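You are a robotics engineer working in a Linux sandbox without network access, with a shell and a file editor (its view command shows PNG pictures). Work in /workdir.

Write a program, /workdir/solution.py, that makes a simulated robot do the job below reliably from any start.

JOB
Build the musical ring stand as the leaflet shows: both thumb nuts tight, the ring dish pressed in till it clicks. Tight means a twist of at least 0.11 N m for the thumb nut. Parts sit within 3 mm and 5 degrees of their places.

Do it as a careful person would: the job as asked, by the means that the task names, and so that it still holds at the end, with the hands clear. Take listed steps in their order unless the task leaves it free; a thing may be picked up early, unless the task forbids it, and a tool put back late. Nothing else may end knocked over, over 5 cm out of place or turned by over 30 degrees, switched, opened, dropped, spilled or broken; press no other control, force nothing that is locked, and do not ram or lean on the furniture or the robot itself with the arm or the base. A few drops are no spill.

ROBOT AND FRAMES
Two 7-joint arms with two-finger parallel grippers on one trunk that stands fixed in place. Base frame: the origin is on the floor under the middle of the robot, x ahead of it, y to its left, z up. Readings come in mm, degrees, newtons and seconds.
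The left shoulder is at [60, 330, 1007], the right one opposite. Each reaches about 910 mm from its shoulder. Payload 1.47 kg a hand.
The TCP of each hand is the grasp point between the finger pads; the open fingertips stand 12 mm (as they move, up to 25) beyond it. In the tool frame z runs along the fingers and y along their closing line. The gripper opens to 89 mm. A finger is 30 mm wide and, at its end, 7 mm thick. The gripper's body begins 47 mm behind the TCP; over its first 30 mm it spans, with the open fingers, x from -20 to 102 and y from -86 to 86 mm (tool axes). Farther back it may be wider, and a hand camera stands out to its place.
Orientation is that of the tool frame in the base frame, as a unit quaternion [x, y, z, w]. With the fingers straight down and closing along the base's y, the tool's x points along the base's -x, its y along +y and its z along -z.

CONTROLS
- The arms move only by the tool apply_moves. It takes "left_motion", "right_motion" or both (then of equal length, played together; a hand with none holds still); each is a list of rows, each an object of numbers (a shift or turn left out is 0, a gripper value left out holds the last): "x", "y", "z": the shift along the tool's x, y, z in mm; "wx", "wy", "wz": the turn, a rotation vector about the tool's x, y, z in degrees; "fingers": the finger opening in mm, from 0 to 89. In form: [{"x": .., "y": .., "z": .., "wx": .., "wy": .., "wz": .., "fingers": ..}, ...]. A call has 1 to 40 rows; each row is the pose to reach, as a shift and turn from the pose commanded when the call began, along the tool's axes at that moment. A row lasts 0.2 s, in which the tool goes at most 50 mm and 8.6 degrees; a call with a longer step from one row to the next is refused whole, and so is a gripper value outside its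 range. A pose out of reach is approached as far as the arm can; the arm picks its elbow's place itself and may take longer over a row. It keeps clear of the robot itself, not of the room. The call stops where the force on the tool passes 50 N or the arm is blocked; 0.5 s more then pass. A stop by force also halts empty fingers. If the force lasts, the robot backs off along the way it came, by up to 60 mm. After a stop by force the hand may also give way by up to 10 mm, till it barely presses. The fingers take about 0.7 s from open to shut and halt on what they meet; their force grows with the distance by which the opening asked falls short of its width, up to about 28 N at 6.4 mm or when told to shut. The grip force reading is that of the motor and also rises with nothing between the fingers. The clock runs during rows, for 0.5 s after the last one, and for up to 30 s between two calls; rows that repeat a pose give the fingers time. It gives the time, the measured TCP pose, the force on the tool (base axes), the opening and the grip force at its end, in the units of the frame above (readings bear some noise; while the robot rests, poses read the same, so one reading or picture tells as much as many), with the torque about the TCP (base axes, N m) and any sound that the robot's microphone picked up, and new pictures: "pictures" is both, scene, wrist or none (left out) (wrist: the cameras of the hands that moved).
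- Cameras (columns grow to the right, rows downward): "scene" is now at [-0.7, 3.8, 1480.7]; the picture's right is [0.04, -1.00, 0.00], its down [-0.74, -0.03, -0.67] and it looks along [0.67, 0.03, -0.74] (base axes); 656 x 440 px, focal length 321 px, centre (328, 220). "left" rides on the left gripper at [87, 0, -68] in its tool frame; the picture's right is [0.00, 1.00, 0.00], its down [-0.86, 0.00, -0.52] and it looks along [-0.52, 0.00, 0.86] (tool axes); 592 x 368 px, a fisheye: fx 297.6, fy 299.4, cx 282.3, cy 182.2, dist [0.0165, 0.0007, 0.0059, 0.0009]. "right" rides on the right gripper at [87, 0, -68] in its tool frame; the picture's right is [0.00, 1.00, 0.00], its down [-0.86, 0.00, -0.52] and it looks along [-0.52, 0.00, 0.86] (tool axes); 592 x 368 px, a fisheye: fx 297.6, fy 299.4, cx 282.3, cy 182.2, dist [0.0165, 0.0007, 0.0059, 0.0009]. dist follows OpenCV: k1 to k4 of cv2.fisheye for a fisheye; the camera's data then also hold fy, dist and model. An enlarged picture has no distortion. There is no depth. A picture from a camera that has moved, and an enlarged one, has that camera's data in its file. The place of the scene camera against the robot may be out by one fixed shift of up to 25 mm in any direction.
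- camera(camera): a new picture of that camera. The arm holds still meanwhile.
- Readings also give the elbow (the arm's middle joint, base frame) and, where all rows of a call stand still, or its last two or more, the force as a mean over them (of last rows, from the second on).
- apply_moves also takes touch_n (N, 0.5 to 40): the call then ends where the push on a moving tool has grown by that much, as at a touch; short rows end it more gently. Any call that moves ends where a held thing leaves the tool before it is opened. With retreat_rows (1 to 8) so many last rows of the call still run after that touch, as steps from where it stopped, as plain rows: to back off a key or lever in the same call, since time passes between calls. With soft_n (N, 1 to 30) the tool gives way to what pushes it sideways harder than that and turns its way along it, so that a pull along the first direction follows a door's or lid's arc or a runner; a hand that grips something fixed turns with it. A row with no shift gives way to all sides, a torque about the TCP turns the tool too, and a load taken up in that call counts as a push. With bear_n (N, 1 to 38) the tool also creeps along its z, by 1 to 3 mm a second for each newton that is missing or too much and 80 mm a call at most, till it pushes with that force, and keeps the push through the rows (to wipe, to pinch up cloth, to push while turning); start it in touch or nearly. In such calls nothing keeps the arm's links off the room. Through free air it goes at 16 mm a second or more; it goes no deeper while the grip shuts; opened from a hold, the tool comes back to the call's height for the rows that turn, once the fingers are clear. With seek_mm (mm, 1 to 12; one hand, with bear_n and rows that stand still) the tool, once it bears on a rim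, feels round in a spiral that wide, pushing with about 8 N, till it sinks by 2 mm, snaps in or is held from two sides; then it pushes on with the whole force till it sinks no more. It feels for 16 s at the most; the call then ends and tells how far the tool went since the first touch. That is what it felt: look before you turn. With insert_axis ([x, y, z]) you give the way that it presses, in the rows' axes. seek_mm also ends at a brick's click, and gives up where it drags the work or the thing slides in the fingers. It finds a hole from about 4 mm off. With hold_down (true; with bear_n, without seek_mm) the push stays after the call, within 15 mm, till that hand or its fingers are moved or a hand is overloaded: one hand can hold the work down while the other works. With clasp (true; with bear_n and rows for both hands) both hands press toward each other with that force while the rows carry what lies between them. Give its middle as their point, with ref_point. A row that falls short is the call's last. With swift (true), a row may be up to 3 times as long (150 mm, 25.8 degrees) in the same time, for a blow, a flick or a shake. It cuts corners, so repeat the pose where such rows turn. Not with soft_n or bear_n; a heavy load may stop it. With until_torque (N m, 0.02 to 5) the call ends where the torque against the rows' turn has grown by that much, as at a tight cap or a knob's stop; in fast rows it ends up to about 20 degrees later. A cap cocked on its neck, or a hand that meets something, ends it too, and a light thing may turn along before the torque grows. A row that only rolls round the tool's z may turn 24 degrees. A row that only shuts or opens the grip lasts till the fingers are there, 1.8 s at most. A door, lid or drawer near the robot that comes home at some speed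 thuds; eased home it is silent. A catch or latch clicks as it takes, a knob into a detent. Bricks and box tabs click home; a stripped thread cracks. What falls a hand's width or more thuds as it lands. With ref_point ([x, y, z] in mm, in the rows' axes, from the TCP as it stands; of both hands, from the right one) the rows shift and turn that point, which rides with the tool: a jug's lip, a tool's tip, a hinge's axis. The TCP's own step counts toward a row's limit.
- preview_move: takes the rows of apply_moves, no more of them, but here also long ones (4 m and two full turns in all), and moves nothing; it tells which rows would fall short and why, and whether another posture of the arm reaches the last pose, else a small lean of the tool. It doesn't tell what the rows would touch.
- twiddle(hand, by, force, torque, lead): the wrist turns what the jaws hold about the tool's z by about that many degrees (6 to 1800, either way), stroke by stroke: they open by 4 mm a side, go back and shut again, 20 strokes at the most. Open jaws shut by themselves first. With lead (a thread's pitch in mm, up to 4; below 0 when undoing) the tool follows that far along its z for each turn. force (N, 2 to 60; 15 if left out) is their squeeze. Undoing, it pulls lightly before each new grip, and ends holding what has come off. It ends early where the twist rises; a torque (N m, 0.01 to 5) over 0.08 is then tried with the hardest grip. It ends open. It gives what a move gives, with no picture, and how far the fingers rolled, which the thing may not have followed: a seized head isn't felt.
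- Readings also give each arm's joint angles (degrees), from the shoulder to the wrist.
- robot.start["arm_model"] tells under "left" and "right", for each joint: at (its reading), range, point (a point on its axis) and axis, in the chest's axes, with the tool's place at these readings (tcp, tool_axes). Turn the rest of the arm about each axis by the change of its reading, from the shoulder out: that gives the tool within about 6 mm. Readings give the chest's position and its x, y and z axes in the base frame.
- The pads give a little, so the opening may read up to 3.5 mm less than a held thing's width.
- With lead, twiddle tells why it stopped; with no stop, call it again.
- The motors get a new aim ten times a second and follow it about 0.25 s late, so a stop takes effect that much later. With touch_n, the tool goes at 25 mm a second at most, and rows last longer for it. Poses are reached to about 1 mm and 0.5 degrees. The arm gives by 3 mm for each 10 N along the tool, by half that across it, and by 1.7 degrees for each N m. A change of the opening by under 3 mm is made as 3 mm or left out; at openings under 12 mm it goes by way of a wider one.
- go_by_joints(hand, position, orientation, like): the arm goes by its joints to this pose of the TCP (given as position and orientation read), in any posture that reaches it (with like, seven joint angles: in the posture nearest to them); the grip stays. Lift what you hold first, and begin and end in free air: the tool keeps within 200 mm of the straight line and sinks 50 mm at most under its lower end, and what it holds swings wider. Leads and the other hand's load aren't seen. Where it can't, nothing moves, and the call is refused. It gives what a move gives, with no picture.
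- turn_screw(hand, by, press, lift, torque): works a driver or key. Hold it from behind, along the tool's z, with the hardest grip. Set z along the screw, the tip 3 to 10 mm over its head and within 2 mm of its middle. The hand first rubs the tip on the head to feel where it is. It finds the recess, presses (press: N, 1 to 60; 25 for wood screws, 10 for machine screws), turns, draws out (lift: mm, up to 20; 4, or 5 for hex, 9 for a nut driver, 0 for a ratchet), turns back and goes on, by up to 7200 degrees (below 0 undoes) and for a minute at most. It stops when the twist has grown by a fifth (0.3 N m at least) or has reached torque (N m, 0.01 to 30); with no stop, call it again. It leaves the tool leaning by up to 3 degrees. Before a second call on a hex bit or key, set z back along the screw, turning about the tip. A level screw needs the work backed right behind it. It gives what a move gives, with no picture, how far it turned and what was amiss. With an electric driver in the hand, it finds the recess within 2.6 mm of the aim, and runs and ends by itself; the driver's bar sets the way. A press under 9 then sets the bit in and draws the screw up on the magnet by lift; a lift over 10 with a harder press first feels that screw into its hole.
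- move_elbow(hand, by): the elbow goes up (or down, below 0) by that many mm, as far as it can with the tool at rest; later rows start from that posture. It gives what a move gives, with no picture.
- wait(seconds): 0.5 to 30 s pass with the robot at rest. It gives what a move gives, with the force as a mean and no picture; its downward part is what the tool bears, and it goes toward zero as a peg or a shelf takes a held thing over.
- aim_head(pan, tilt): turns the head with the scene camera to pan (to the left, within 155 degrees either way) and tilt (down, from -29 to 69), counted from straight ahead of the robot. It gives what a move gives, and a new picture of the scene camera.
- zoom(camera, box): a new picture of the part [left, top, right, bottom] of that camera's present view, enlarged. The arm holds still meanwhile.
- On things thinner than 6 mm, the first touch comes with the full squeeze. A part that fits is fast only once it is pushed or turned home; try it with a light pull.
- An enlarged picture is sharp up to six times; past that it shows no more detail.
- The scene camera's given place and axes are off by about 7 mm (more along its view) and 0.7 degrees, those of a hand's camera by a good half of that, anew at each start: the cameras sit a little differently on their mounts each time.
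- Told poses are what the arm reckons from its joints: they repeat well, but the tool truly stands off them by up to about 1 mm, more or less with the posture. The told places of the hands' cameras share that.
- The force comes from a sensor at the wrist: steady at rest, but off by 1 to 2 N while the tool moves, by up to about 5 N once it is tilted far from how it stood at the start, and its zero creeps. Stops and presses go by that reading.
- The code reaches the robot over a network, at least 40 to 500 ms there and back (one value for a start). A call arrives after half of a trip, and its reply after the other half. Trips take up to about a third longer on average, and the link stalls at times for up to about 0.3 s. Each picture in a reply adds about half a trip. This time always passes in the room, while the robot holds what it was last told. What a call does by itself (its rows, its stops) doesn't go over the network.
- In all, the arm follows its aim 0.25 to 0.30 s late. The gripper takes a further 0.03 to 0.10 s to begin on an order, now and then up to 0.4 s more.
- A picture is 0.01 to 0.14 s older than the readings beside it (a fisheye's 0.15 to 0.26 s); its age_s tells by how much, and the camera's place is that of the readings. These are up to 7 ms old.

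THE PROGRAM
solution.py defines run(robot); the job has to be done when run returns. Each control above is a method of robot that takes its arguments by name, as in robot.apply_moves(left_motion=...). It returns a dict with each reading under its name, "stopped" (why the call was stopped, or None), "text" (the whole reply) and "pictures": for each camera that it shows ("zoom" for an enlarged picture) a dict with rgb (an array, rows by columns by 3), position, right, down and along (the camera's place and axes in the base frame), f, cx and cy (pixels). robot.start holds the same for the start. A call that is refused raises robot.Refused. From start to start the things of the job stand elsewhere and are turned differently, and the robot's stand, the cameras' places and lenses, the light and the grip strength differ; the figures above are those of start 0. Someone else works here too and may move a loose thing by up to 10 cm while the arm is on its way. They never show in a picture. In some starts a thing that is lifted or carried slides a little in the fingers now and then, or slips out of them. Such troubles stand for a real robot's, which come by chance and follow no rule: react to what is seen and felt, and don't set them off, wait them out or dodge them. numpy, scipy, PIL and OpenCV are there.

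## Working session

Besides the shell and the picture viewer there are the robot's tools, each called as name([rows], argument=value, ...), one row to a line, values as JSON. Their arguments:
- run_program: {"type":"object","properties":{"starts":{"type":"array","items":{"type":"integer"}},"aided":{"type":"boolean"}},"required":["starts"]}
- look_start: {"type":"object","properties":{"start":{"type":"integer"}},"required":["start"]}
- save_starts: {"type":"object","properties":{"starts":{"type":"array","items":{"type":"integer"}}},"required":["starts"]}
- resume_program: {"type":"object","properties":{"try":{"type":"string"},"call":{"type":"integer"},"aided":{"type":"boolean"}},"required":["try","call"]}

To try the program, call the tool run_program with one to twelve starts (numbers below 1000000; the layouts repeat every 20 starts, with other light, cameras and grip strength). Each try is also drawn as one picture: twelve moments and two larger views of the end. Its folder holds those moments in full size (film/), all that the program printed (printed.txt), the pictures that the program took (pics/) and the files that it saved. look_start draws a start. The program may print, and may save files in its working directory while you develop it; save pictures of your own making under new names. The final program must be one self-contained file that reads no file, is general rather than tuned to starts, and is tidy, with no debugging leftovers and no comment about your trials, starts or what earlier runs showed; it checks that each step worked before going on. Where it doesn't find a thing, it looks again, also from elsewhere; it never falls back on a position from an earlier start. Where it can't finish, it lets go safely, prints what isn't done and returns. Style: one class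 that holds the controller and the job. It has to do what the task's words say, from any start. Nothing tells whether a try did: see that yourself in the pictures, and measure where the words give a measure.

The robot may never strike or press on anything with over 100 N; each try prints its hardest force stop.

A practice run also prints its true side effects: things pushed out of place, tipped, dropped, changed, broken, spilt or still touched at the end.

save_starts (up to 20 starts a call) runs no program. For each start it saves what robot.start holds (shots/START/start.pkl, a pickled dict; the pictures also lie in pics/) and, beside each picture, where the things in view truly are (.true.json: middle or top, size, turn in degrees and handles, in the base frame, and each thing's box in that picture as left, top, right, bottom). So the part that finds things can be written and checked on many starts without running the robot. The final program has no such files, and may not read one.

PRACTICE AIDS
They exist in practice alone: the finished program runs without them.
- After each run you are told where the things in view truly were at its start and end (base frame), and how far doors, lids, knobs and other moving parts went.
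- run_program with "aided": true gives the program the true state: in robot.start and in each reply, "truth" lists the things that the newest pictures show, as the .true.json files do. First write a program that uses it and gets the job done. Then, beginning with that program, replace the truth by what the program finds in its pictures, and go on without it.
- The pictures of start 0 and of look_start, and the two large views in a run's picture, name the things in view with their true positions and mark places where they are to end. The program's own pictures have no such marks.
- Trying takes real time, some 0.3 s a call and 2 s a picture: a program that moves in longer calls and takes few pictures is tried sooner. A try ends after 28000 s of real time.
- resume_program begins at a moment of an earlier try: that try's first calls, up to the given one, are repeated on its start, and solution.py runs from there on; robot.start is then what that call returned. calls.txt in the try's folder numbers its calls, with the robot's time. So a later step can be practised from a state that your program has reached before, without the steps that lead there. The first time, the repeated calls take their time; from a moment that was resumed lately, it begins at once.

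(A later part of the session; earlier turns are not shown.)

```bash
cd /workdir; sed -n 461,720p solution.py
```

```text
# Finding parts

SIGHTS = np.array([(np.sqrt(1 - z * z) * np.cos(2.4 * k), np.sqrt(1 - z * z) * np.sin(2.4 * k), z)
                   for k, z in enumerate(np.linspace(-0.997, 0.997, 320))])


def unexplained(view, margin):
    """A mask of the picture: what lies more than the margin (pixels) from all that is known to be in it."""
    mask = np.ones(view["image"].shape[:2], np.uint8)
    for shape, pose, _ in view["screens"]:
        for corners in shape["solids"]:
            if apply(inv(view["camera"]) @ pose, corners)[:, 2].min() < 5:
                continue
            outline = cv2.convexHull(np.clip(project(view, apply(pose, corners)), -5000, 5000).astype(np.int32))
            cv2.fillConvexPoly(mask, outline, 0)
            cv2.polylines(mask, [outline], True, 0, 2 * margin)
    return mask > 0


def outlines(view):
    """The picture's edges: the shares of each that run upright and level."""
    across, down = gradients(view["image"])
    squares = np.stack([(across * across).sum(axis=2), (down * down).sum(axis=2)])
    whole = squares.sum(axis=0) + 1e-6
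    return squares / whole * np.clip(np.sqrt(whole) / 3 - 1, 0, 1)


def novelty(view, open_table):
    """The view without the edges and colours of known things, nor those that lie beyond the open table."""
    clear = unexplained({**view, "screens": view["hands"]}, 4)
    mask = clear.astype(np.uint8)
    for shape, pose, _ in view["screens"][len(view["hands"]):]:
        radius = round(3 * view["f"] / norm(pose[:3, 3] - view["camera"][:3, 3]))
        for pixel in visible_edges(shape, pose, {**view, "screens": []})[1]:
            cv2.circle(mask, pixel.round().astype(int).tolist(), radius, 0, -1)
    rows, columns = np.indices(mask.shape)
    on_table = open_table(on_level(view, np.c_[columns.ravel(), rows.ravel()], TABLE))
    mask = np.float32(mask * on_table.reshape(mask.shape))
    clear = np.pad(np.float32(clear[2:-2, 2:-2]), 2)[None]
    return {**view, "mask": mask, "clear": clear, "colours": view["colours"] * mask, "edge maps": {}}


def camera_facing(kind, sight):
    """A view of a part, in its own frame, from a direction and with nothing in the way."""
    return {"camera": frame(kind["middle"] + 400 * sight, Rotation.align_vectors([-sight], [Z])[0].as_matrix()),
            "f": 400, "centre": 300, "image": np.empty((600, 600, 0)), "screens": []}


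def surround(kind, camera, points, normals):
    """Points just outside a part's outline, beside its edge points; all is in the part's frame."""
    eye, aside = camera[:3, 3], 3 * normals @ camera[:3, :2].T
    beside = np.vstack([points + aside, points - aside])
    return beside[~hidden(eye + 3 * (beside - eye), eye, kind["hulls"], 1.5)]


def sketch(kind, index):
    """Samples of what shows of a part from one of the sights: edges, coloured faces and what surrounds it."""
    if index not in kind["sketches"]:
        view = camera_facing(kind, SIGHTS[index])
        points, _, normals = visible_edges(kind, np.eye(4), view)
        spots, colours = visible_faces(kind, np.eye(4), view)
        beside = surround(kind, view["camera"], points, normals)
        groups = (np.c_[points, normals @ view["camera"][:3, :2].T], np.c_[spots, np.outer(colours, X)],
                  np.c_[beside, beside])
        kind["sketches"][index] = np.float32(np.vstack([rows[np.linspace(0, len(rows) - 1, count).astype(int)]
                                                        for rows, count in zip(groups, (64, 24, 24))]))
    return kind["sketches"][index]


def appraise(kind, poses, views, slack):
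    """How well the views suit a part at each of many poses, to within the slack (mm)."""
    sums, counts = np.zeros((2, len(poses), 112), np.float32)
    middles = poses[:, :3, :3] @ kind["middle"] + poses[:, :3, 3]
    for view in views:
        shown = (np.abs(project(view, middles) - view["centre"]) < view["centre"] + 30).all(axis=1)
        if not shown.any():
            continue
        local = np.float32(inv(view["camera"]) @ poses[shown])
        sights = ((view["camera"][:3, 3] - middles[shown])[:, None] @ poses[shown, :3, :3])[:, 0]
        indices, which = np.unique((sights @ SIGHTS.T).argmax(axis=1), return_inverse=True)
        rows = np.array([sketch(kind, index) for index in indices])[which]
        back = np.ascontiguousarray(local[:, :3, :3].transpose(0, 2, 1))
        points, normals = rows[..., :3] @ back + local[:, None, :3, 3], rows[:, :64, 3:] @ back
        pixels = np.float32(view["centre"]) + np.float32(view["f"]) * points[..., :2] / points[..., 2:]
        layers = np.rint(np.arctan2(normals[..., 1], normals[..., 0]) * np.float32(8 / np.pi)).astype(int) % 8
        edges = look_up(edge_maps(view, slack, middles[shown].mean(axis=0)), layers, pixels[:, :64])
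        inside = look_up(view["colours"], rows[:, 64:88, 3].astype(int), pixels[:, 64:88])
        outside = np.maximum(0, look_up(view["colours"], kind["colour"], pixels[:, 88:]))
        clear = look_up(view["clear"], 0, pixels)
        sums[shown] += np.hstack([edges, 0.5 * inside, -0.7 * outside]) * clear
        counts[shown] += clear
    sums, counts = (np.add.reduceat(samples, (0, 64, 88), axis=1) for samples in (sums, counts))
    return (sums / (counts + (24, 9, 9))).sum(axis=1)


def guesses(kind, views, places, upset, chance, count=40000):
    """Random poses of a part at some of the places, most of them where the views show something new."""
    evidence, weights = np.zeros(len(places)), np.full(len(places), 1e-3)
    for view in views:
        signs = edge_maps(view, 1, places.mean(axis=0)).max(axis=0) + 2 * (view["colours"][kind["colour"]] > 0.5)
        blur = kind["size"] / 4 * view["f"] / norm(places.mean(axis=0) - view["camera"][:3, 3])
        pixels = project(view, places)
        weight = look_up(view["clear"], 0, pixels)
        evidence += weight * np.log(look_up(cv2.GaussianBlur(np.float32(signs), (0, 0), blur)[None], 0, pixels) + 0.01)
        weights += weight
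    odds = np.exp(3 * evidence / weights) * np.minimum(weights, 1) ** 3
    middles = chance.choice(places, count, p=odds / odds.sum()) + chance.uniform(-2.5, 2.5, (count, 3))
    rests = np.array([rest for rest, _ in kind["rests"]])[chance.integers(len(kind["rests"]), size=count)]
    leans = chance.choice((0, 15, 120), (count, 1)) * upset
    turns = (Rotation.from_rotvec(np.outer(chance.uniform(0, 360, count), Z), True)
             * Rotation.from_rotvec(chance.normal(size=(count, 3)) * leans, True))
    middles[:, 2] = np.where(leans[:, 0] > 0, middles[:, 2], rests[:, 2] @ np.r_[kind["middle"], 1])
    poses = np.tile(np.eye(4), (count, 1, 1))
    poses[:, :3, :3] = turns.as_matrix() @ rests[:, :3, :3]
    poses[:, :3, 3] = middles - poses[:, :3, :3] @ kind["middle"]
    return poses


def variations(kind, poses, slack, upset, chance):
    """The poses, each shifted a little and turned about one of its points; now and then it is slid or turned far."""
    count, reach = len(poses), norm(kind["corners"] - kind["middle"], axis=1).max()
    pivots = np.where(chance.random((count, 1)) < 0.5, kind["middle"], chance.choice(kind["edges"][:, :3], count))
    pivots = (poses[:, :3, :3] @ pivots[..., None])[..., 0] + poses[:, :3, 3]
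    tipped = upset & (chance.random(count) < 0.7)
    steps = chance.normal(size=(count, 6)) * slack * np.repeat((1, 70 / reach), 3) * (chance.random((count, 6)) < 0.5)
    own_axes = poses[np.arange(count), :3, chance.integers(3, size=count)]
    steps[:, :3] += own_axes * chance.normal(size=(count, 1)) * reach / 6 * (chance.random((count, 1)) < 0.2)
    steps[~tipped, 2:5] = 0
    axes = np.where(tipped[:, None], own_axes, Z)
    far = np.where(chance.random(count) < 0.5, chance.choice((-90, 90, 180), count), chance.normal(size=count) * 30)
    turns = Rotation.from_rotvec(steps[:, 3:] + axes * (far * (chance.random(count) < 0.25))[:, None], True).as_matrix()
    change = np.tile(np.eye(4), (count, 1, 1))
    change[:, :3, :3], change[:, :3, 3] = turns, steps[:, :3] + pivots - (turns @ pivots[..., None])[..., 0]
    return change @ poses


def distinct(kind, poses, size):
    """The poses but for those that are much like an earlier one, going by the part's middle and its spread."""
    spread = np.cov(kind["faces"][:, :3].T)
    turns = poses[:, :3, :3]
    lean = turns @ (kind["faces"][:, :3].mean(axis=0) - kind["middle"])
    marks = np.c_[turns @ kind["middle"] + poses[:, :3, 3], 3 * lean,
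                  (turns @ spread @ turns.transpose(0, 2, 1)).reshape(-1, 9) / np.sqrt(np.trace(spread))]
    apart, kept = distance_matrix(marks, marks) > size, []
    for k in range(len(poses)):
        if apart[k, kept].all():
            kept.append(k)
    return poses[kept]


def candidates(kind, views, places, upset):
    """A few poses of a part, resting or (if it may be upset) any at all, that suit what is new in the views."""
    chance, outline = np.random.default_rng(0), kind["corners"][ConvexHull(kind["corners"]).vertices]

    def judged(poses, slack):
        poses[:, 2, 3] += np.maximum(0, TABLE - 2 - (poses[:, 2, :3] @ outline.T + poses[:, 2, 3:]).min(axis=1))
        batches = np.array_split(poses, len(poses) // 2000 + 1)
        return np.concatenate([appraise(kind, batch, views, slack) for batch in batches])

    slacks = np.geomspace(np.clip(kind["size"] / 12, 2.5, 7), 1.2, 4)
    poses = guesses(kind, views, places, upset, chance, 50000 if upset else 15000)
    scores, rounds = judged(poses, slacks[0]), 5 if upset else 2
    for slack, count in zip(np.repeat(slacks, rounds), np.geomspace(200, 5, 4 * rounds).astype(int)):
        seeds = distinct(kind, poses[np.argsort(-scores)[:1000]], kind["size"] / 6)[:count]
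        trials = variations(kind, np.repeat(seeds, 1000 * rounds // count, axis=0), slack, upset, chance)
        trials = trials.reshape(len(seeds), -1, 4, 4)
        trials[:, 0] = seeds
        scores = judged(trials.reshape(-1, 4, 4), slack).reshape(len(seeds), -1)
        poses, scores = trials[np.arange(len(seeds)), scores.argmax(axis=1)], scores.max(axis=1)
    return list(poses)


def likeness(kind, pose, view, share):
    """How surely a view shows a part at a fitted pose (1 or more is sure), and how much of the part it shows."""
    camera = inv(pose) @ view["camera"]
    sight = camera[:3, 3] - kind["middle"]
    points, _, normals = visible_edges(kind, pose, view)
    whole = visible_edges(kind, np.eye(4), camera_facing(kind, sight / norm(sight)))[0]
    sureness = share + 0.4 * colour_agreement(kind, pose, view)
    if "new colours" in view and len(points):
        beside = project(view, apply(pose, surround(kind, camera, points, normals)))
        sureness -= 0.6 * np.maximum(0, look_up(view["new colours"], kind["colour"], beside)).sum() / (len(beside) + 1)
    return sureness, len(points) / len(whole)


def verify(kind, pose, views, spread):
    """How surely the views together show a part near a pose, and the pose fitted to them."""
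    pose = fit(kind, pose, views, spread, 3, frame(apply(pose, kind["middle"])))[0]
    singles = [(view, *fit(kind, pose, [view], (1, 1, 1, 0, 0, 0), 2)) for view in views]
    sureness, showing = np.transpose([likeness(kind, single, view, share) for view, single, share in singles])
    return sureness @ showing / max(showing.sum(), 0.8), pose


def right_way_round(kind, found, views):
    """Of a find (sureness, pose) and the part turned over in the same place, that which accounts for more edges."""
    bulk = frame(kind["faces"][:, :3].mean(axis=0))
    flips = [found[1] @ bulk @ frame(rotation=turn(axis, 180)) @ inv(bulk) for axis in (X, Y, Z)]
    finds = [found] + [verify(kind, flip, views, (3, 3, 3, 4, 4, 4)) for flip in flips]
    counts = [sum(len(visible_edges(kind, pose, view)[0]) for view in views) for _, pose in finds]
    return finds[np.argmax([sureness + 0.3 * np.log1p(count) for (sureness, _), count in zip(finds, counts)])]


def recognise(kind, views, open_table, places, upset, hints=()):
    """How surely the views show a part at one of the places or near one of the hints, and its pose there."""
    fresh = [novelty(view, open_table) for view in views]
    poses = candidates(kind, fresh, places, upset)
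    views = [{**view, "new colours": new["colours"]} for view, new in zip(views, fresh)]
    spread = (3, 3, 3, 4, 4, 4) if upset else (3, 3, 0.5, 0, 0, 4)
    best = max((verify(kind, pose, views, spread) for pose in poses), key=lambda find: find[0])
    finds = [verify(kind, pose, views, (1.5, 1.5, 2, 1.5, 1.5, 1.5)) for pose in hints]
    return max([right_way_round(kind, best, views) if upset else best, *finds], key=lambda find: find[0])


def over_table(kind, pose):
    """The pose, raised if it would have the part sunk into the table."""
    return raised(pose, max(0, TABLE - 0.5 - apply(pose, kind["corners"])[:, 2].min()))


def righted(kind, pose):
    """The twin of a pose that stands most upright; made exact if it is near a way of resting on the table."""
    pose = max(pose @ kind["twins"], key=lambda twin: twin[2, 2] - 0.1 * twin[2, 0])
    for (rest, _), twin in itertools.product(kind["rests"], pose @ kind["twins"]):
        change, middle = twin @ inv(rest), apply(twin, kind["middle"])
        if change[2, 2] > np.cos(np.radians(4)) and abs(middle[2] - apply(rest, kind["middle"])[2]) < 4:
            return flat(*middle[:2], 0, heading(change)) @ rest
    return over_table(kind, pose)


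def is_resting(kind, pose):
    """Whether a pose is one of the part's ways of resting on the table."""
    return any((np.abs(pose[2] - rest[2]) < (0.001, 0.001, 0.001, 3)).all() for rest, _ in kind["rests"])


def table_edge(views, axis, positions, span):
    """The first position (along x or y) where a straight edge runs over the whole span of the other axis."""
    along = np.linspace(*span, 80)
    layers = [(cv2.dilate(outlines(view)[1 - axis], np.ones((3, 3))), unexplained(view, 3)) for view in views]
    for position, slant in itertools.product(positions, (0, -0.01, 0.01, -0.025, 0.025, -0.04, 0.04)):
        line = np.full((len(along), 3), TABLE)
        line[:, axis], line[:, 1 - axis] = position + slant * (along - along.mean()), along
        met = []
        for view, (edges, free) in zip(views, layers):
            column, row = np.rint(project(view, line)).astype(int).T
            inside = (np.minimum(column, row) >= 0) & (column < free.shape[1]) & (row < free.shape[0])
            met += list(edges[row[inside], column[inside]][free[row[inside], column[inside]]])
        if len(met) > 30 and np.mean(met) > 0.7:
            return line[:, axis].max()
    return None


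# Hands, arms and grasps

HANDS = {"left": 1, "right": -1}
DOWN = np.diag([-1.0, 1.0, -1.0])
MOUNT = frame((86.6, 0, -67.8), turn(Y, -31.1) @ turn(Z, 90))


def downward(yaw, tilt=0.0):
```

```bash
cd /workdir; sed -n 711,1020p solution.py
```

```text
# Hands, arms and grasps

HANDS = {"left": 1, "right": -1}
DOWN = np.diag([-1.0, 1.0, -1.0])
MOUNT = frame((86.6, 0, -67.8), turn(Y, -31.1) @ turn(Z, 90))


def downward(yaw, tilt=0.0):
    """A tool that points down, tilted toward its camera's side; at yaw 0 the camera is on the -x side."""
    return turn(Z, yaw) @ DOWN @ turn(Y, tilt)


def other_hand(hand):
    return "left" if hand == "right" else "right"


def camera_over(x, y, height, tilt):
    """The pose of a tilted tool that has its camera at a height over a point of the table."""
    rotation = downward(180, tilt)
    return frame((x, y, TABLE + height) - rotation @ MOUNT[:3, 3], rotation)


def camera_on(spot, distance, rotation):
    """The pose of a tool, turned as given, whose camera looks straight at a spot from a distance."""
    return frame(spot - rotation @ apply(MOUNT, distance * Z), rotation)


def lookout(hand, swivel):
    """A pose of a hand on its own side, from which its camera sees the work; it may be swivelled toward the robot."""
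    side = HANDS[hand]
    return flat(550, 0, 0, swivel * side) @ frame((-50, 370 * side, TABLE + 290), downward(-90 * side, -15))


def fingertip(opening):
    """How far the fingertips stand beyond the TCP."""
    return np.sqrt(54.5 ** 2 - (opening / 2 - 9.1) ** 2) - 29.37


def finger_plate(half, inner, outer, tip, radius):
    """A plate of a finger, with rounded corners at its tip."""
    angles = np.radians(range(0, 91, 18))
    outline = [*zip(half - radius + radius * np.cos(angles), tip - radius + radius * np.sin(angles)), (half, tip - 45)]
    return np.array([(side * x, y, z) for x, z in outline for side in (-1, 1) for y in (inner, outer)])


def tips_on(spot, rotation):
    """The pose of a tool, turned as given, whose shut fingers touch a spot with their lowest points."""
    tips = finger_plate(15.8, 0, 1, fingertip(0), 3.9) @ rotation.T
    return frame(spot - tips[tips[:, 2] < tips[:, 2].min() + 0.5].mean(axis=0), rotation)


@functools.lru_cache(None)
def fingers_shape(opening):
    """The ends of the fingers as the hand's camera sees them."""
    tip, solids = fingertip(opening), []
    for side in (-1, 1):
        face, seam, back = side * (opening / 2 + np.array([0, 2.06, 7.03]))
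        solids += [finger_plate(14.64, face, seam, tip - 1.48, 2.8), finger_plate(15.78, seam, back, tip, 3.94)]
    shape = build_shape([(solid + (1, 0, 0), GREY) for solid in solids], spacing=0.7)
    edges = shape["edges"]
    return {**shape, "edges": edges[edges[:, 2] > tip - np.where(np.abs(edges[:, 1]) < opening / 2 + 2.5, 35, 12)]}


@functools.lru_cache(None)
def hand_shape(opening, whole=True):
    """The room that the hand (or only what its camera sees of it) takes up, with points all over it."""
    tip, gap, solids = fingertip(opening), opening / 2, []
    for side in (-1, 1):
        solids += [finger_plate(15.8, side * gap, side * (gap + 7.1), tip, 3.9),
                   np.vstack([box(-16, 16, side * gap, side * (gap + 7.1), tip - 12, tip - 11),
                              box(-16, 16, side * gap, side * (gap + 16), tip - 60, tip - 22)])]
    fingers = build_shape([(solid, GREY) for solid in solids], spacing=4)
    solids = [np.vstack([box(-9, 9, side * gap, side * (gap + 17), tip - 42, tip - 41),
                         box(-9, 9, side * gap, side * (gap + 48), tip - 77, tip - 70),
                         box(-9, 9, 0, side * 51, -82, -80)]) for side in (-1, 1)]
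    solids += [np.vstack([box(-21, 21, -50, 50, -48, -47), box(-37, 37, -45, 45, -152, -151)])]
    if whole:
        solids += [box(-55, -30, -16, 16, -116, -80), box(68, 108, -14, 14, -98, -63),
                   lathe((53, -295), (53, -152), sides=12),
                   np.vstack([box(70, 85, -6, 6, -98, -85), box(30, 36, -6, 6, -130, -112)])]
    body = build_shape([(solid, GREY) for solid in solids], spacing=6)
    fine, coarse = (np.vstack([shape["edges"][:, :3], shape["faces"][:, :3], shape["corners"]])
                    for shape in (fingers, body))
    return {**joined([(fingers, np.eye(4)), (body, np.eye(4))]),
            "fine": fine, "coarse": coarse, "points": np.vstack([fine, coarse])}


def forward(arm, joints):
    """The tool's pose for rows of joint angles, with a point on each joint's axis, and the axes."""
    pose, points, axes = np.tile(np.eye(4), (len(joints), 1, 1)), [], []
    for angles, at, point, axis in zip(joints.T, arm["at"], arm["point"], arm["axis"]):
        points.append(pose[:, :3, :3] @ point + pose[:, :3, 3])
        axes.append(pose[:, :3, :3] @ axis)
        step = np.tile(np.eye(4), (len(joints), 1, 1))
        step[:, :3, :3] = Rotation.from_rotvec(np.outer(angles - at, axis), degrees=True).as_matrix()
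        step[:, :3, 3] = point - step[:, :3, :3] @ point
        pose = pose @ step
    return pose @ arm["tool"], np.stack(points, axis=1), np.stack(axes, axis=1)


def solve(arm, poses, seeds=None):
    """Joint angles with the elbow up for each pose, and how strained they are (infinite if out of reach)."""
    if seeds is None:
        seeds = np.tile([0, 10, 0, 100, 0, 70, 0.0], (len(poses), 1))
        seeds[:, 0] = np.degrees(np.arctan2(*(poses[:, :2, 3] - arm["point"][0][:2]).T[::-1])) * arm["axis"][0][2]
    joints = np.array(seeds, float)
    for count in range(32):
        now, points, axes = forward(arm, joints)
        shift = (poses[:, :3, 3] - now[:, :3, 3]) / 300
        swing = np.cross(now[:, :3, 2], poses[:, :3, 2])
        error = np.c_[shift, swing]
        tilts = axes - (axes @ now[:, :3, 2:3]) * now[:, None, :3, 2]
        slopes = np.concatenate([np.cross(axes, now[:, None, :3, 3] - points) / 300, tilts], axis=2)
        ease = np.radians(joints) * (0, 0, -0.4, 0, 0, 0, 0) * (count < 24)
        wanted = error - (ease[:, None] @ slopes)[:, 0]
        damped = slopes.transpose(0, 2, 1) @ slopes + 1e-3 * np.eye(6)
        step = ease + (slopes @ np.linalg.solve(damped, wanted[..., None]))[..., 0]
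        joints += np.degrees(step * np.minimum(1, 0.4 / np.abs(step).max(axis=1, initial=1e-9))[:, None])
    roll = np.arctan2(*((poses[:, :3, 0] * now[:, :3, k]).sum(axis=1) for k in (1, 0)))
    joints[:, 6] += np.degrees(roll) * (arm["axis"][6] @ arm["tool"][:3, 2])
    joints = (joints + 180) % 360 - 180
    room = np.minimum(joints - arm["range"][:, 0], arm["range"][:, 1] - joints)
    strain = (np.maximum(0, 1 - room / (60, 30, 60, 60, 80, 40, 60)) ** 2).sum(axis=1)
    return joints, np.where((norm(error, axis=1) < 0.004) & (room.min(axis=1) > 10), strain, np.inf)


def raised(poses, height):
    return frame((0, 0, height)) @ poses


def backed(poses, distance):
    """The poses of the tool, drawn back along its fingers."""
    return poses @ frame((0, 0, -distance))


def hovering(poses):
    """Where the tool waits, with the part in its camera's view, before it goes to a grasp."""
    return raised(backed(poses, 45), 55)


def pinch(point, yaw, tilt, width, depth, offset, cost, final=True):
    """A grasp in a part's frame: the pads take the point at a depth from their tips, and off their middle.

    A final grasp is one by which the part may be built in; with a dive, the fingers go on down till they touch.
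    """
    pose = frame(point, downward(yaw, tilt)) @ frame((-offset, 0, depth - fingertip(width)))
    contact = frame(point, pose[:3, :3])
    return {"pose": pose, "width": width, "contact": contact, "cost": cost, "final": final, "dive": 0}


def down_to(grasp, floor):
    """The grasp, raised or lowered so that the fingers reach down to the floor height."""
    tips = apply(grasp["pose"], finger_plate(15.8, 0, 1, fingertip(grasp["width"]), 3.9))
    return {**grasp, "pose": raised(grasp["pose"], floor - tips[:, 2].min())}


def from_above(x, floor, yaws, tilts, width, cost=0.0, final=True):
    """Grasps of an upright part, in which the fingers reach down to the floor height."""
    grasps = [pinch((x, 0, floor + 5), yaw, tilt, width, 5, -8 * np.sign(tilt), cost + abs(tilt) / 25, final)
              for yaw, tilt in itertools.product(yaws, tilts)]
    return [down_to(grasp, floor) for grasp in grasps]


def carried_over(base, grasps, **changes):
    """Grasps that are given in a base frame, in the part's frame."""
    return [{**grasp, "pose": base @ grasp["pose"], "contact": base @ grasp["contact"], **changes} for grasp in grasps]


def from_aside(height, tilts, width, depth, offsets, cost=0.0, final=True):
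    """Grasps of a part that lies on its side, across its axis."""
    return [pinch((0, 0, height), yaw, tilt, width, depth, offset, cost + abs(offset) / 30, final)
            for yaw in (0, 180) for size in tilts for tilt in (size, -size) for offset in offsets]


def for_shifting(kind, yaws, stances):
    """Grasps, by (tilt, offset), of a part that lies in its first way of resting, good only for moving it elsewhere."""
    rest, grasps = KINDS[kind]["rests"][0][0], []
    for yaw, (tilt, offset) in itertools.product(yaws, stances):
        across = downward(yaw)[:, 1]
        spread = apply(rest, KINDS[kind]["corners"]) @ across
        middle = across * (spread.max() + spread.min()) / 2 + (0, 0, TABLE + 7)
        cost = 3.0 + abs(offset) / 10 + abs(tilt) / 25
        grasps.append(down_to(pinch(middle, yaw, tilt, np.ptp(spread), 5, offset, cost, False), TABLE + 2))
    return carried_over(inv(rest), grasps)


def either_way(*sizes):
    """The sizes, with both signs."""
    return sorted({sign * size for size in sizes for sign in (1, -1)})


def pane_grasps(length):
    """Grasps of a pane by its faces and, for when it lies flat, by two of its edges."""
    grasps = from_above(0, 36, SIDES, either_way(0, 15, 30, 45, 60, 75), 4)
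    for x in either_way(length / 10, length / 4):
        grasps += from_above(x, 36, SIDES, either_way(0, 20, 45, 60), 4, 1.0)
    tilts = either_way(0, 15, 30, 45)
    edges = [grasp for x in either_way(0, length / 2 - 18) for grasp in from_above(x, 0, SIDES, tilts, 54, 1)]
    if length + GAPE < 89:
        for y in either_way(0, 12):
            edges += carried_over(flat(0, y, 0), from_above(0, 0, (90, 270), tilts, length, 1 + abs(y) / 20))
    for tip in (90, -90):
        grasps += carried_over(frame((0, 0, 27), turn(X, tip)), edges, final=False, dive=2.2)
    return grasps


def pillar_grasps():
    """Grasps of a pillar from its top and, for when it lies, from its side."""
    grasps = from_above(0, 40, (0, 90, 180, 270), either_way(0, 15, 30), 17)
    sideways = from_above(0, -6.5, SIDES, either_way(0, 15, 30, 45), 17, 1.0)
    for height in (50, 35):
        grasps += carried_over(frame((0, 0, height), turn(Y, -90)), sideways)
    return grasps


def dish_grasps():
    """Grasps of the cone that keep the fingers just off the dish, and grasps of the spindle to shift it by."""
    grasps = from_above(0, 80.5, SIDES, either_way(0, 15, 30, 45), 15.8)
    for yaw, tilt in itertools.product(SIDES, either_way(60, 75, 90)):
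        grasps.append(down_to(pinch((0, 0, 90), yaw, tilt, 15.8, 6, 0, abs(abs(tilt) - 75) / 60), 80.5))
    return grasps + from_aside(48, (90, 110, 130, 150), 5, 7, (0,), 1.0, False)


GAPE = 11
SIDES, ROUND = (0, 180), range(0, 360, 30)
GRASPS = {
    "plinth": from_above(0, PLINTH_TOP + 2.5, (90, 270), (0, 10, -10, 20, -20, 30), 79)
    + [grasp for x in STUDS for grasp in from_above(x, PLINTH_TOP + 2, range(0, 360, 15), (15, 30, 45), 5, 2.0)],
    "movement": from_above(0, 1.6, SIDES, (0, 10, -10, 20, -20, 30, 40), 42)
    + carried_over(flat(0, 6, 0), from_above(0, 5.2, (90, 270), either_way(0, 15, 30, 45), 46.5, 2.0, False)),
    "nut": from_above(0, 19.5, ROUND, (0,), 21.1)
    + from_aside(21.5, range(20, 81, 10), 21.1, 7, (-8, -4, 0, 4, 8), 0, False)
    + from_aside(4, (150, 165, 180), 14, 5, (-5, 0, 5), 1.0, False)
    + for_shifting("nut", ROUND, ((0, -11), (0, 0), (0, 11))),
    "pillar": pillar_grasps(),
    "long pane": pane_grasps(105),
    "short pane": pane_grasps(75),
    "cover": from_above(0, 10, np.arange(0, 360, 22.5), (0, 15, 30, 45, -15), 27.6),
    "dish": dish_grasps(),
}


def pane_pinches(length):
    """Lines (point, direction, width) along which a pane can be pinched."""
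    return ([((x, 0, z), Y, 4) for x in either_way(0, length / 2 - 6) for z in (6, 27, 48)]
            + [((x, 0, 27), Z, 54) for x in either_way(length / 2 - 10)])


PINCHES = {
    "plinth": [((x, y, 12), Z, 18) for x, y in ((0, 50), (0, -50), (65, 0), (-65, 0))],
    "movement": [((x, 0, 4), Y, 42) for x in either_way(0, 15)] + [((x, 0, 3), Y, 19.4) for x in either_way(34)]
    + [((0, y, z), X, 47) for y in either_way(15) for z in (4, 8)] + [((x, 0, 2), Z, 4) for x in either_way(32)],
    "nut": [((0, 0, z), axis, width) for z, width in ((5, 14), (21.5, 21.1)) for axis in (X, Y)]
    + [((0, 0, 13.5), Z, 27)],
    "pillar": [((0, 0, z), axis, 17) for z in (15, 26, 38, 50, 60) for axis in (X, Y)] + [((0, 0, 38.5), Z, 77)],
    "long pane": pane_pinches(105),
    "short pane": pane_pinches(75),
    "cover": [((0, 0, 17), turn(Z, yaw) @ Y, 27.6) for yaw in range(0, 180, 30)]
    + [((x, y, 4), Z, 8) for x, y in ((0, 46), (0, -46), (61, 0), (-61, 0))],
    "dish": [((0, 0, z), Y, 5) for z in (20, 35, 50, 62)] + [((0, 0, 90), Y, 15.8), ((0, 0, 76.5), Y, 55)]
    + [((x, y, 75.5), Z, 5.5) for x, y, _ in ring(21, 0, sides=6)],
}


@functools.lru_cache(None)
def makeshift_grasps(kind):
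    """Grasps from every side on each line along which a part can be pinched, and leaning ones for a far nut."""
    leaning = [(tilt, -8 * np.sign(tilt)) for tilt in either_way(15, 25, 35, 45)]
    grasps = for_shifting(kind, range(0, 360, 15), leaning) if kind == "nut" else []
    middle = KINDS[kind]["corners"].mean(axis=0)
    for point, axis, width in PINCHES[kind]:
        base = frame(point, Rotation.align_vectors([axis], [Y])[0].as_matrix())
        grasps += carried_over(base, [pinch((0, 0, 0), yaw, tilt, width, depth, offset,
                                            norm(point - middle) / 15 + abs(offset) / 8 + 6 / depth, False)
                                      for yaw in SIDES for tilt in np.arange(0, 360, 7.5)
                                      for depth, offset in ((7, 0), (3, 0), (5, 10), (5, -10))])
    return grasps


def encloses(grasp, points):
    """Whether the hand, open or shut, keeps off the part whose surface the points cover."""
    local = apply(inv(grasp["pose"]), points)
    return not any((local @ planes[:, :3].T + planes[:, 3] < -0.8).all(axis=1).any() for gape in (1, GAPE)
                   for planes, _, _ in hand_shape(min(89, round(grasp["width"]) + gape))["hulls"])


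def opening_for(grasp):
    return min(89, round(grasp["width"]) + GAPE)


def pad_places(grasps):
    """Where the two pads touch the part, for each of the grasps."""
    return np.array([apply(grasp["contact"], np.outer((-0.5, 0.5), Y) * grasp["width"]) for grasp in grasps])


def hands_pass(giving, taking):
    """Whether two hands keep off each other while one comes to its grasp of a part and the other leaves its own."""
    giver, taker = (hand_shape(opening_for(grasp))["points"] for grasp in (giving, taking))
    tree = KDTree(taker)
    for leaving, coming in ((0, 0), (0, 25), (25, 0), (0, 60), (60, 0), (0, 100), (100, 0), (0, 150)):
        points = apply(inv(backed(taking["pose"], coming)) @ backed(giving["pose"], leaving), giver)
        if np.isfinite(tree.query(points, distance_upper_bound=14)[0]).any():
            return False
    return True


# The table's map and the job
```

```bash
cd /workdir; sed -n 1021,1400p solution.py
```

```text
CELL = 2.0
MAP_CORNER, MAP_SIZE = np.array([200.0, -800.0]), (500, 800)
COVER_HEIGHT = PLINTH_TOP + PILLAR_BODY
THREAD = 5.2
TWIST = 0.16
ATTEMPTS = 10
# For each kind of part: its places on the plinth, the yaws in which it fits, and how deep it goes in.
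SEATS = {
    "movement": ([flat(0, 0, PLINTH_TOP)], SIDES, 13),
    "nut": ([flat(x, 0, PLINTH_TOP + EAR + THREAD) for x in STUDS], ROUND, 4),
    "pillar": ([flat(x, y, PLINTH_TOP - TENON) for x, y in CORNERS], (0, 90, 180, 270), TENON),
    "long pane": ([flat(0, y, PLINTH_TOP) for y in (-43, 43)], SIDES, PILLAR_BODY),
    "short pane": ([flat(x, 0, PLINTH_TOP, 90) for x in (-58, 58)], SIDES, PILLAR_BODY),
    "cover": ([flat(0, 0, COVER_HEIGHT)], SIDES, 13),
    "dish": ([flat(0, 0, PLINTH_TOP + 7.4)], range(0, 360, 15), COVER_HEIGHT + 22 - PLINTH_TOP - 7.4),
}
SURE = 0.8
LEVEL_SLACK = (3, 3, 2, 0, 0, 0.4)
# Offsets from a seat to try in turn while a part lands on the rim.
FEELING = [(0, 0), (0, 0), (0, 1.3), (0, -1.3), (1.2, 0), (-1.2, 0), (0, 2.7), (0, -2.7), (2.5, 0), (-2.5, 0)]
LARGE = ["plinth", "cover", "pane holder", "pillar holder"]
SMALL = ["movement", "nut 1", "nut 2", "dish"]
PARTS = LOOSE + [name for slots in RACKS.values() for name in slots]
ORDER = ["movement", "nut 1", "nut 2", *RACKS["pillar holder"], *RACKS["pane holder"], "cover", "dish"]


def cells(points):
    """The cells of the height map that hold the points."""
    index = ((points[..., :2] - MAP_CORNER) / CELL).astype(int)
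    return np.clip(index[..., 0], 0, MAP_SIZE[0] - 1), np.clip(index[..., 1], 0, MAP_SIZE[1] - 1)


def block(corner, other, low, high):
    """Points that fill the room between two corners on the table and two heights over it."""
    return np.mgrid[corner[0]:other[0]:5, corner[1]:other[1]:5, TABLE + low:TABLE + high + 1:5].reshape(3, -1).T


def widened(heights, margin):
    """The height map with all things grown sideways by a margin."""
    return cv2.dilate(heights, cv2.getStructuringElement(cv2.MORPH_ELLIPSE, (2 * round(margin / CELL) + 1,) * 2))


def headroom(heights, poses, points):
    """For each pose, the least height of the points over the map."""
    rooms = []
    for some in np.array_split(poses.astype(np.float32), len(poses) // 200 + 1):
        world = points.astype(np.float32) @ some[:, :3, :3].transpose(0, 2, 1) + some[:, None, :3, 3]
        rooms.append((world[..., 2] - heights[cells(world)]).min(axis=1))
    return np.concatenate(rooms)


def arm_headroom(heights, arm, joints):
    """For each row of joint angles, the least height of the wrist and the forearm over the map."""
    elbow, wrist = np.moveaxis(forward(arm, joints)[1][:, (3, 5)], 1, 0)
    points = np.stack([wrist, 0.7 * wrist + 0.3 * elbow])
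    return (points[..., 2] - 62 - widened(heights, 55)[cells(points)]).min(axis=0)


def elbow_room(heights):
    """How far each cell of the map is from the nearest thing on the table."""
    return CELL * ndimage.distance_transform_edt(heights <= TABLE)


def surface(shape):
    """Points all over a model."""
    return np.vstack([shape["edges"][::2, :3], shape["faces"][::2, :3]])


def gap_between(one, other):
    """How far two poses differ, in mm and degrees."""
    step = untwist(inv(one) @ other)
    return norm(step[:3]), norm(step[3:])


class RingStandBuilder:
    """Drives the robot and builds the stand. A step that goes wrong raises RuntimeError and is tried afresh."""

    def __init__(self, robot):
        self.robot = robot
        self.mishaps = (RuntimeError, ValueError, LookupError, robot.Refused)
        self.state = dict(robot.start)
        chest = frame(self.state["chest position"], np.transpose(self.state["chest axes"]))
        self.arms = {hand: {"at": arm["at"], "range": np.array(arm["range"]), "point": apply(chest, arm["point"]),
                            "axis": np.array(arm["axis"]) @ chest[:3, :3].T,
                            "tool": chest @ frame(arm["tcp"], np.transpose(arm["tool_axes"]))}
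                     for hand, arm in self.state["arm_model"].items()}
        self.aim = {hand: self.tool(hand) for hand in HANDS}
        self.lenses = {hand: self.state["pictures"][hand] for hand in HANDS}
        self.mounts = {hand: MOUNT for hand in HANDS}
        self.whites = {}  # how neutral grey looks to each camera
        self.levels = {hand: TABLE for hand in HANDS}  # the plinth's height as each hand reckons it
        self.table_corner = np.array([330.0, -600.0])
        self.surroundings = np.full(MAP_SIZE, TABLE, np.float32)
        self.mapped = False
        self.grasps = {kind: [dict(grasp) for grasp in grasps] for kind, grasps in GRASPS.items()}
        self.loose = {}  # poses of the plinth, the holders and the parts that are still to be built in
        self.seated = {}  # poses, on the plinth, of the parts that are built in
        self.fast = set()  # parts that are screwed tight or clicked in
        self.lost = set()  # parts that may lie in any pose
        self.last_seen = {}
        self.held = None
        self.worker = "right"

    # Moving

    def call(self, control, **arguments):
        """Uses one of the robot's controls and keeps its readings."""
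        reply = getattr(self.robot, control)(**arguments)
        self.state.update({"heard": None, **reply})
        return reply

    def tool(self, hand):
        """The tool's pose as last read."""
        return frame(self.state[hand + "_position"], Rotation.from_quat(self.state[hand + "_orientation"]).as_matrix())

    def follow(self, hand, waypoints, step=45.0, hold=0, fingers=None, **options):
        """Takes the tool through the poses. Tells whether it came to the last of them."""
        path, last = [], self.aim[hand]
        for pose in waypoints:
            change = untwist(inv(last) @ pose)
            count = int(np.ceil(max(norm(change[:3]) / step, norm(change[3:]) / 7.5, 0.01)))
            path += [last @ twist(change * (k + 1) / count) for k in range(count)]
            last = pose
        path += [last] * hold
        for first in range(0, len(path), 22):
            steps = [untwist(inv(self.aim[hand]) @ pose) for pose in path[first:first + 22]]
            if not self.play(hand, steps, fingers, **options):
                return False
        return True

    def play(self, hand, steps, fingers=None, **options):
        """Plays rows of shifts and turns, and keeps track of the commanded pose. Tells whether all were played."""
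        rows = [dict(zip(("x", "y", "z", "wx", "wy", "wz"), step.tolist())) for step in steps]
        if fingers is not None and not self.holds(hand):
            rows[0]["fingers"] = float(fingers)
        stopped = self.call("apply_moves", **{hand + "_motion": rows}, **options)["stopped"]
        goal = self.aim[hand] @ twist(steps[-1])
        shift, swing = gap_between(goal, self.tool(hand))
        arrived = not stopped and shift < 12 + 0.6 * norm(self.state[hand + "_ft_force"]) and swing < 4
        self.aim[hand] = goal if arrived else self.tool(hand)
        self.check_hold(hand)
        return arrived

    def correct_aim(self, hand, tool):
        """Draws the tracked command toward where the resting tool is, allowing for the arm's coarse steps."""
        error, coarseness = untwist(inv(self.aim[hand]) @ tool), np.repeat((0.5, 0.25), 3)
        self.aim[hand] = self.aim[hand] @ twist(error - np.clip(error, -coarseness, coarseness) / 2)

    def roll(self, hand, angle, step=20.0, **options):
        """Turns the tool about its own z. Tells whether it turned all the way."""
        steps = np.linspace(np.zeros(6), np.r_[np.zeros(5), angle], int(abs(angle) / step) + 2)
        return self.play(hand, [*steps[1:], steps[-1]], **options)

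    def grip(self, hand, opening):
        self.call("apply_moves", **{hand + "_motion": [{"fingers": float(min(opening, 89))}]})

    def holds(self, hand):
        return bool(self.held) and self.held["hand"] == hand

    def check_hold(self, hand):
        """Breaks off the step if the hand has lost its part."""
        if self.holds(hand) and (self.state[hand + "_opening"] + 1 < 0.5 * self.held["width"]
                                 or "left the tool" in str(self.state["stopped"])):
            self.lose(self.held["name"], "slipped out of the fingers")

    def lose(self, name, reason):
        """Gives a part up for lost near its last known place, and breaks off the step."""
        self.last_seen[name] = self.parts()[name]
        if name != "plinth" and name not in self.fast:
            self.lost.add(name)
            self.seated.pop(name, None)
            self.loose.pop(name, None)
        if self.held and self.held["name"] == name:
            self.held = None
        raise RuntimeError(f"the {name} {reason}")

    def swing_to(self, hand, pose):
        """Goes to a pose by the joints, into a posture that leaves them room."""
        joints = solve(self.arms[hand], pose[None])[0][0]
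        self.call("go_by_joints", hand=hand, position=pose[:3, 3].tolist(), like=joints.tolist(),
                  orientation=Rotation.from_matrix(pose[:3, :3]).as_quat().tolist())
        self.aim[hand] = pose if gap_between(pose, self.tool(hand))[0] < 4 else self.tool(hand)
        self.check_hold(hand)

    def way_to(self, hand, goal, opening):
        """Poses that lead over all that is in the way: as straight as the arm can, turning as its joints would."""
        arm, start = self.arms[hand], self.aim[hand]
        now, end = np.array(self.state[hand + "_joint angles"]), solve(arm, goal[None])[0][0]
        shares = np.linspace(0, 1, 41)[:, None]
        swung = forward(arm, now + shares * (end - now))[0]
        swung[0], swung[-1] = start, goal
        straight = start[:3, 3] + shares * (goal[:3, 3] - start[:3, 3])
        points = [hand_shape(opening)["points"]]
        if self.holds(hand):
            points.append(apply(self.held["pose"], surface(model(self.held["name"]))))
        heights, ways = np.maximum(widened(self.height_map(foreign=False), 20), self.surroundings), []
        arc, inward = swung[:, :3, 3] - straight, -np.minimum(1, 8 * shares * (1 - shares)) * X
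        for detour in (0, arc / 2, 70 * inward, arc, 140 * inward):
            path = swung.copy()
            path[:, :3, 3] = straight + detour
            joints, strain = solve(arm, path)
            lacking = np.maximum(12 - headroom(heights, path, np.vstack(points)),
                                 -arm_headroom(self.height_map(), arm, joints) * np.isfinite(strain))
            path[:, 2, 3] = np.maximum(path[:, 2, 3], (path[:, 2, 3] + lacking)[lacking > 0].max(initial=0))
            ways.append((np.isinf(solve(arm, path)[1]).sum(), len(ways), path))
            if ways[-1][0] == 0:
                break
        count = np.clip(np.ceil(max(norm(goal[:3, 3] - start[:3, 3]) / 42, np.abs(end - now).max() / 12)), 2, 40)
        return list(min(ways)[2][np.linspace(0, 40, int(count) + 1).round().astype(int)])

    def travel(self, hand, goal, fingers=None):
        """Takes the tool over all that is in the way to a pose, by the joints if it gets stuck."""
        way = self.way_to(hand, goal, round(max(fingers or 0, self.state[hand + "_opening"])))
        if not self.follow(hand, [way[0], *way, way[-1], goal], hold=2, fingers=fingers):
            self.follow(hand, [raised(self.aim[hand], max(0, TABLE + 260 - self.aim[hand][2, 3]))])
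            self.swing_to(hand, raised(goal, max(0, TABLE + 200 - goal[2, 3])))
            if not self.follow(hand, [goal], hold=2, fingers=fingers):
                raise RuntimeError(f"the {hand} hand could not get to its place")

    def park(self, hand, swivel=0):
        """Takes a hand out of the other's way, to where it can watch."""
        pose = lookout(hand, swivel)
        if gap_between(self.aim[hand], pose)[0] > 5:
            self.travel(hand, pose, fingers=89)
        if self.is_contorted(hand):
            with contextlib.suppress(self.robot.Refused):
                self.swing_to(hand, pose)

    def watch(self, hand, name, pose):
        """Parks a hand so that its camera sees a part at a pose well: a pane not edge-on."""
        def breadth(swivel):
            sight = apply(inv(pose) @ lookout(hand, swivel), MOUNT[:3, 3])
            return min(0.4, abs(sight[1]) / norm(sight))

        self.park(hand, max((0, -25, 35), key=breadth) if "pane" in name else 0)

    def is_contorted(self, hand):
        """Whether the upper arm has rolled so far that the joints may run into their limits."""
        return abs(self.state[hand + "_joint angles"][2]) > 70

    def hover(self, hand, name, tool, opening):
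        """Brings a hand, alone over the work, to where it waits before going to a part, and measures that anew."""
        self.park(other_hand(hand))
        if self.is_contorted(hand):
            self.park(hand)
        self.travel(hand, hovering(tool), fingers=min(89, opening))
        self.look(hand, name)

    # Seeing

    def parts(self):
        """The pose of each part whose place is known."""
        poses = {**self.loose, **{name: self.loose["plinth"] @ seat for name, seat in self.seated.items()
                                  if "plinth" in self.loose}}
        if self.held:
            poses[self.held["name"]] = self.aim[self.held["hand"]] @ self.held["pose"]
        return poses

    def looks_of(self, name):
        """A part's model; that of the plinth takes in all that is built onto it."""
        if name != "plinth" or not self.seated:
            return model(name)
        pieces = [(model(name), np.eye(4))] + [(model(other), seat) for other, seat in self.seated.items()]
        return {**model(name), **joined(pieces), "twins": np.eye(4)[None], "sketches": {}}

    def picture(self, hand, points, margin, least=0.0):
        """An enlarged picture of the points from a hand's camera, with a margin and a least width in mm."""
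        lens = self.lenses[hand]
        local = apply(inv(self.aim[hand] @ self.mounts[hand]), points)
        aside = norm(local[:, :2], axis=1)
        pixels = local[:, :2] * (lens["f"] * np.arctan2(aside, local[:, 2]) / np.maximum(aside, 1e-6))[:, None]
        middle = (pixels.max(axis=0) + pixels.min(axis=0)) / 2 + (lens["cx"], lens["cy"])
        size = np.array(lens["rgb"].shape[1::-1])
        scale = lens["f"] / norm(local, axis=1).mean()
        half = np.clip(max(np.ptp(pixels, axis=0).max() / 2 + margin * scale, least * scale / 2), 45, 160)
        middle = np.clip(middle, (half, 30), size - (half, 30))
        tall = min(half, middle[1], size[1] - middle[1])
        box = np.r_[middle - (half, tall), middle + (half, tall)].round().astype(int).tolist()
        shot = self.call("zoom", camera=hand, box=box)["pictures"]["zoom"]
        told = Rotation.from_matrix(np.transpose([shot["right"], shot["down"], shot["along"]])).as_matrix()
        tool = frame(shot["position"], told) @ inv(MOUNT)
        self.correct_aim(hand, tool)
        image = cv2.GaussianBlur(shot["rgb"].astype(np.float32), (0, 0), 0.8)
        grain = np.float32(np.clip(np.median(np.hypot(*norm(gradients(image), axis=3))), 0.8, 2.5))
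        if hand not in self.whites:
            red, green, blue = np.moveaxis(image, 2, 0)
            self.whites[hand] = np.median(image[(green > 60) & (red - blue < 0.33 * red)], axis=0)
        tools = {**self.aim, hand: tool}
        hands = [(hand_shape(round(self.state[side + "_opening"]), side != hand), tools[side], 1.5) for side in HANDS]
        return {"hand": hand, "tool": tool, "camera": tool @ self.mounts[hand], "f": shot["f"],
                "centre": np.array([shot["cx"], shot["cy"]]) - 0.5, "image": image / grain,
                "colours": colour_maps(image, self.whites[hand]), "edge maps": {}, "hands": hands, "screens": hands}

    def screened(self, view, *apart):
        """The view with all known parts but some as things that may hide others."""
        apart += tuple(self.seated) if "plinth" in apart else ()
        parts = [(model(name), pose, 0.4) for name, pose in self.parts().items() if name not in apart]
        return {**view, "screens": view["hands"] + parts}

    def calibrate(self, hand):
        """Finds how the camera sits on its hand, from the look of the fingers. Tells whether they showed."""
        views = []
        for opening in (89, 50, 20):
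            self.grip(hand, opening)
            shape = fingers_shape(self.state[hand + "_opening"])
            view = self.picture(hand, apply(self.aim[hand], shape["edges"][:, :3]), 11)
            views.append({**view, "camera": MOUNT, "screens": [], "shape": shape})
        pose = sweep(shape, [np.eye(4)], views[-1:], grid(12, 0.5, *MOUNT[:3, :2].T), 0.6)[0]
        pose, _ = fit(None, pose, views, (2, 2, 4, 0, 0, 0), 3, MOUNT)
        pose, share = fit(None, pose, views, (4, 4, 4, 1, 1, 1), 2, pose @ MOUNT)
        if share > 0.35:
            self.mounts[hand] = inv(pose) @ MOUNT
        return share > 0.35

    def overview(self, hand, x, y):
        """A picture straight down on a piece of the table."""
        self.travel(hand, camera_over(x, y, 490, 28), fingers=89)
        return self.picture(hand, ring(275, TABLE, x + 20, y), 0)

    def survey(self, offset):
        """Checks that the known parts are where they were, and finds the others and the room about them."""
        views = []
        for hand, side in HANDS.items():
            self.park(other_hand(hand))
            views += [self.overview(hand, 620 + offset[0], y * side + offset[1]) for y in (125, 375)]
        self.take_stock(views)
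        for name in sorted(self.missing(), key=lambda name: name not in self.lost):
            self.track_down(name, views, offset / 2)
        if "plinth" not in self.loose:
            raise RuntimeError("the plinth is not to be seen")
        if not self.missing():
            self.map_surroundings(views)

    def take_stock(self, views):
        """Drops the parts that are no longer where they were, and searches the views for those that are missing."""
        for name, pose in list(self.loose.items()):
            others = [self.screened(view, name) for view in views]
            may_be_hidden = name == "plinth" and "cover" in self.lost
            if not may_be_hidden and verify(self.looks_of(name), pose, others, (1.5, 1.5, 0.5, 0, 0, 1))[0] < 0.6:
                self.last_seen[name] = self.loose.pop(name)
        for name in LOOSE:
            if name == "movement" and not self.mapped and set(LARGE) <= set(self.loose):
                self.find_table_corner(views)
                self.map_surroundings(views)
            if name in self.missing() and name not in self.lost:
                self.detect(name, views)
            if name in RACKS and name in self.loose:
                self.read_rack(name, views)

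    def missing(self):
        """The parts whose place is not known."""
        return [name for name in PARTS if name not in self.loose and name not in self.seated]

    def search(self, name, views, places, upset, hints=()):
        """How surely the views show a part at one of the places, and its pose, turned as it was if it can be."""
        kind, views = self.looks_of(name), [self.screened(view, name) for view in views]
        places = places[self.open_table(places)]
        sureness, pose = recognise(kind, views, self.open_table, places, upset, hints)
        if name in LARGE and name in self.last_seen and pose[:3, 0] @ self.last_seen[name][:3, 0] < 0:
            pose = pose @ flat(0, 0, 0, 180)
        return sureness, pose

    def detect(self, name, views):
        """Searches the whole table for a part in any of its ways of resting. Tells whether it was found."""
        sureness, pose = self.search(name, views, block((330, -600), (930, 540), 20, 20), False)
        if sureness > SURE:
            self.loose[name] = pose
        return sureness > SURE

    def read_rack(self, rack, views):
        """Finds which way round a holder stands and which of the missing parts are in it."""
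        views, trials = [self.screened(view) for view in views], []
        wanted = {name: slot for name, slot in RACKS[rack].items() if name in self.missing() and name not in self.lost}
        for yaw in SIDES:
            holder = self.loose[rack] @ flat(0, 0, 0, yaw)
            seen = {name: verify(model(name), holder @ slot, views, (1, 1, 0.5, 0, 0, 1))
                    for name, slot in wanted.items()}
            trials.append((sum(max(0.3, sureness) for sureness, _ in seen.values()), holder, seen))
        _, self.loose[rack], seen = max(trials, key=lambda trial: trial[0])
        self.loose.update({name: pose for name, (sureness, pose) in seen.items() if sureness > 0.4})
```

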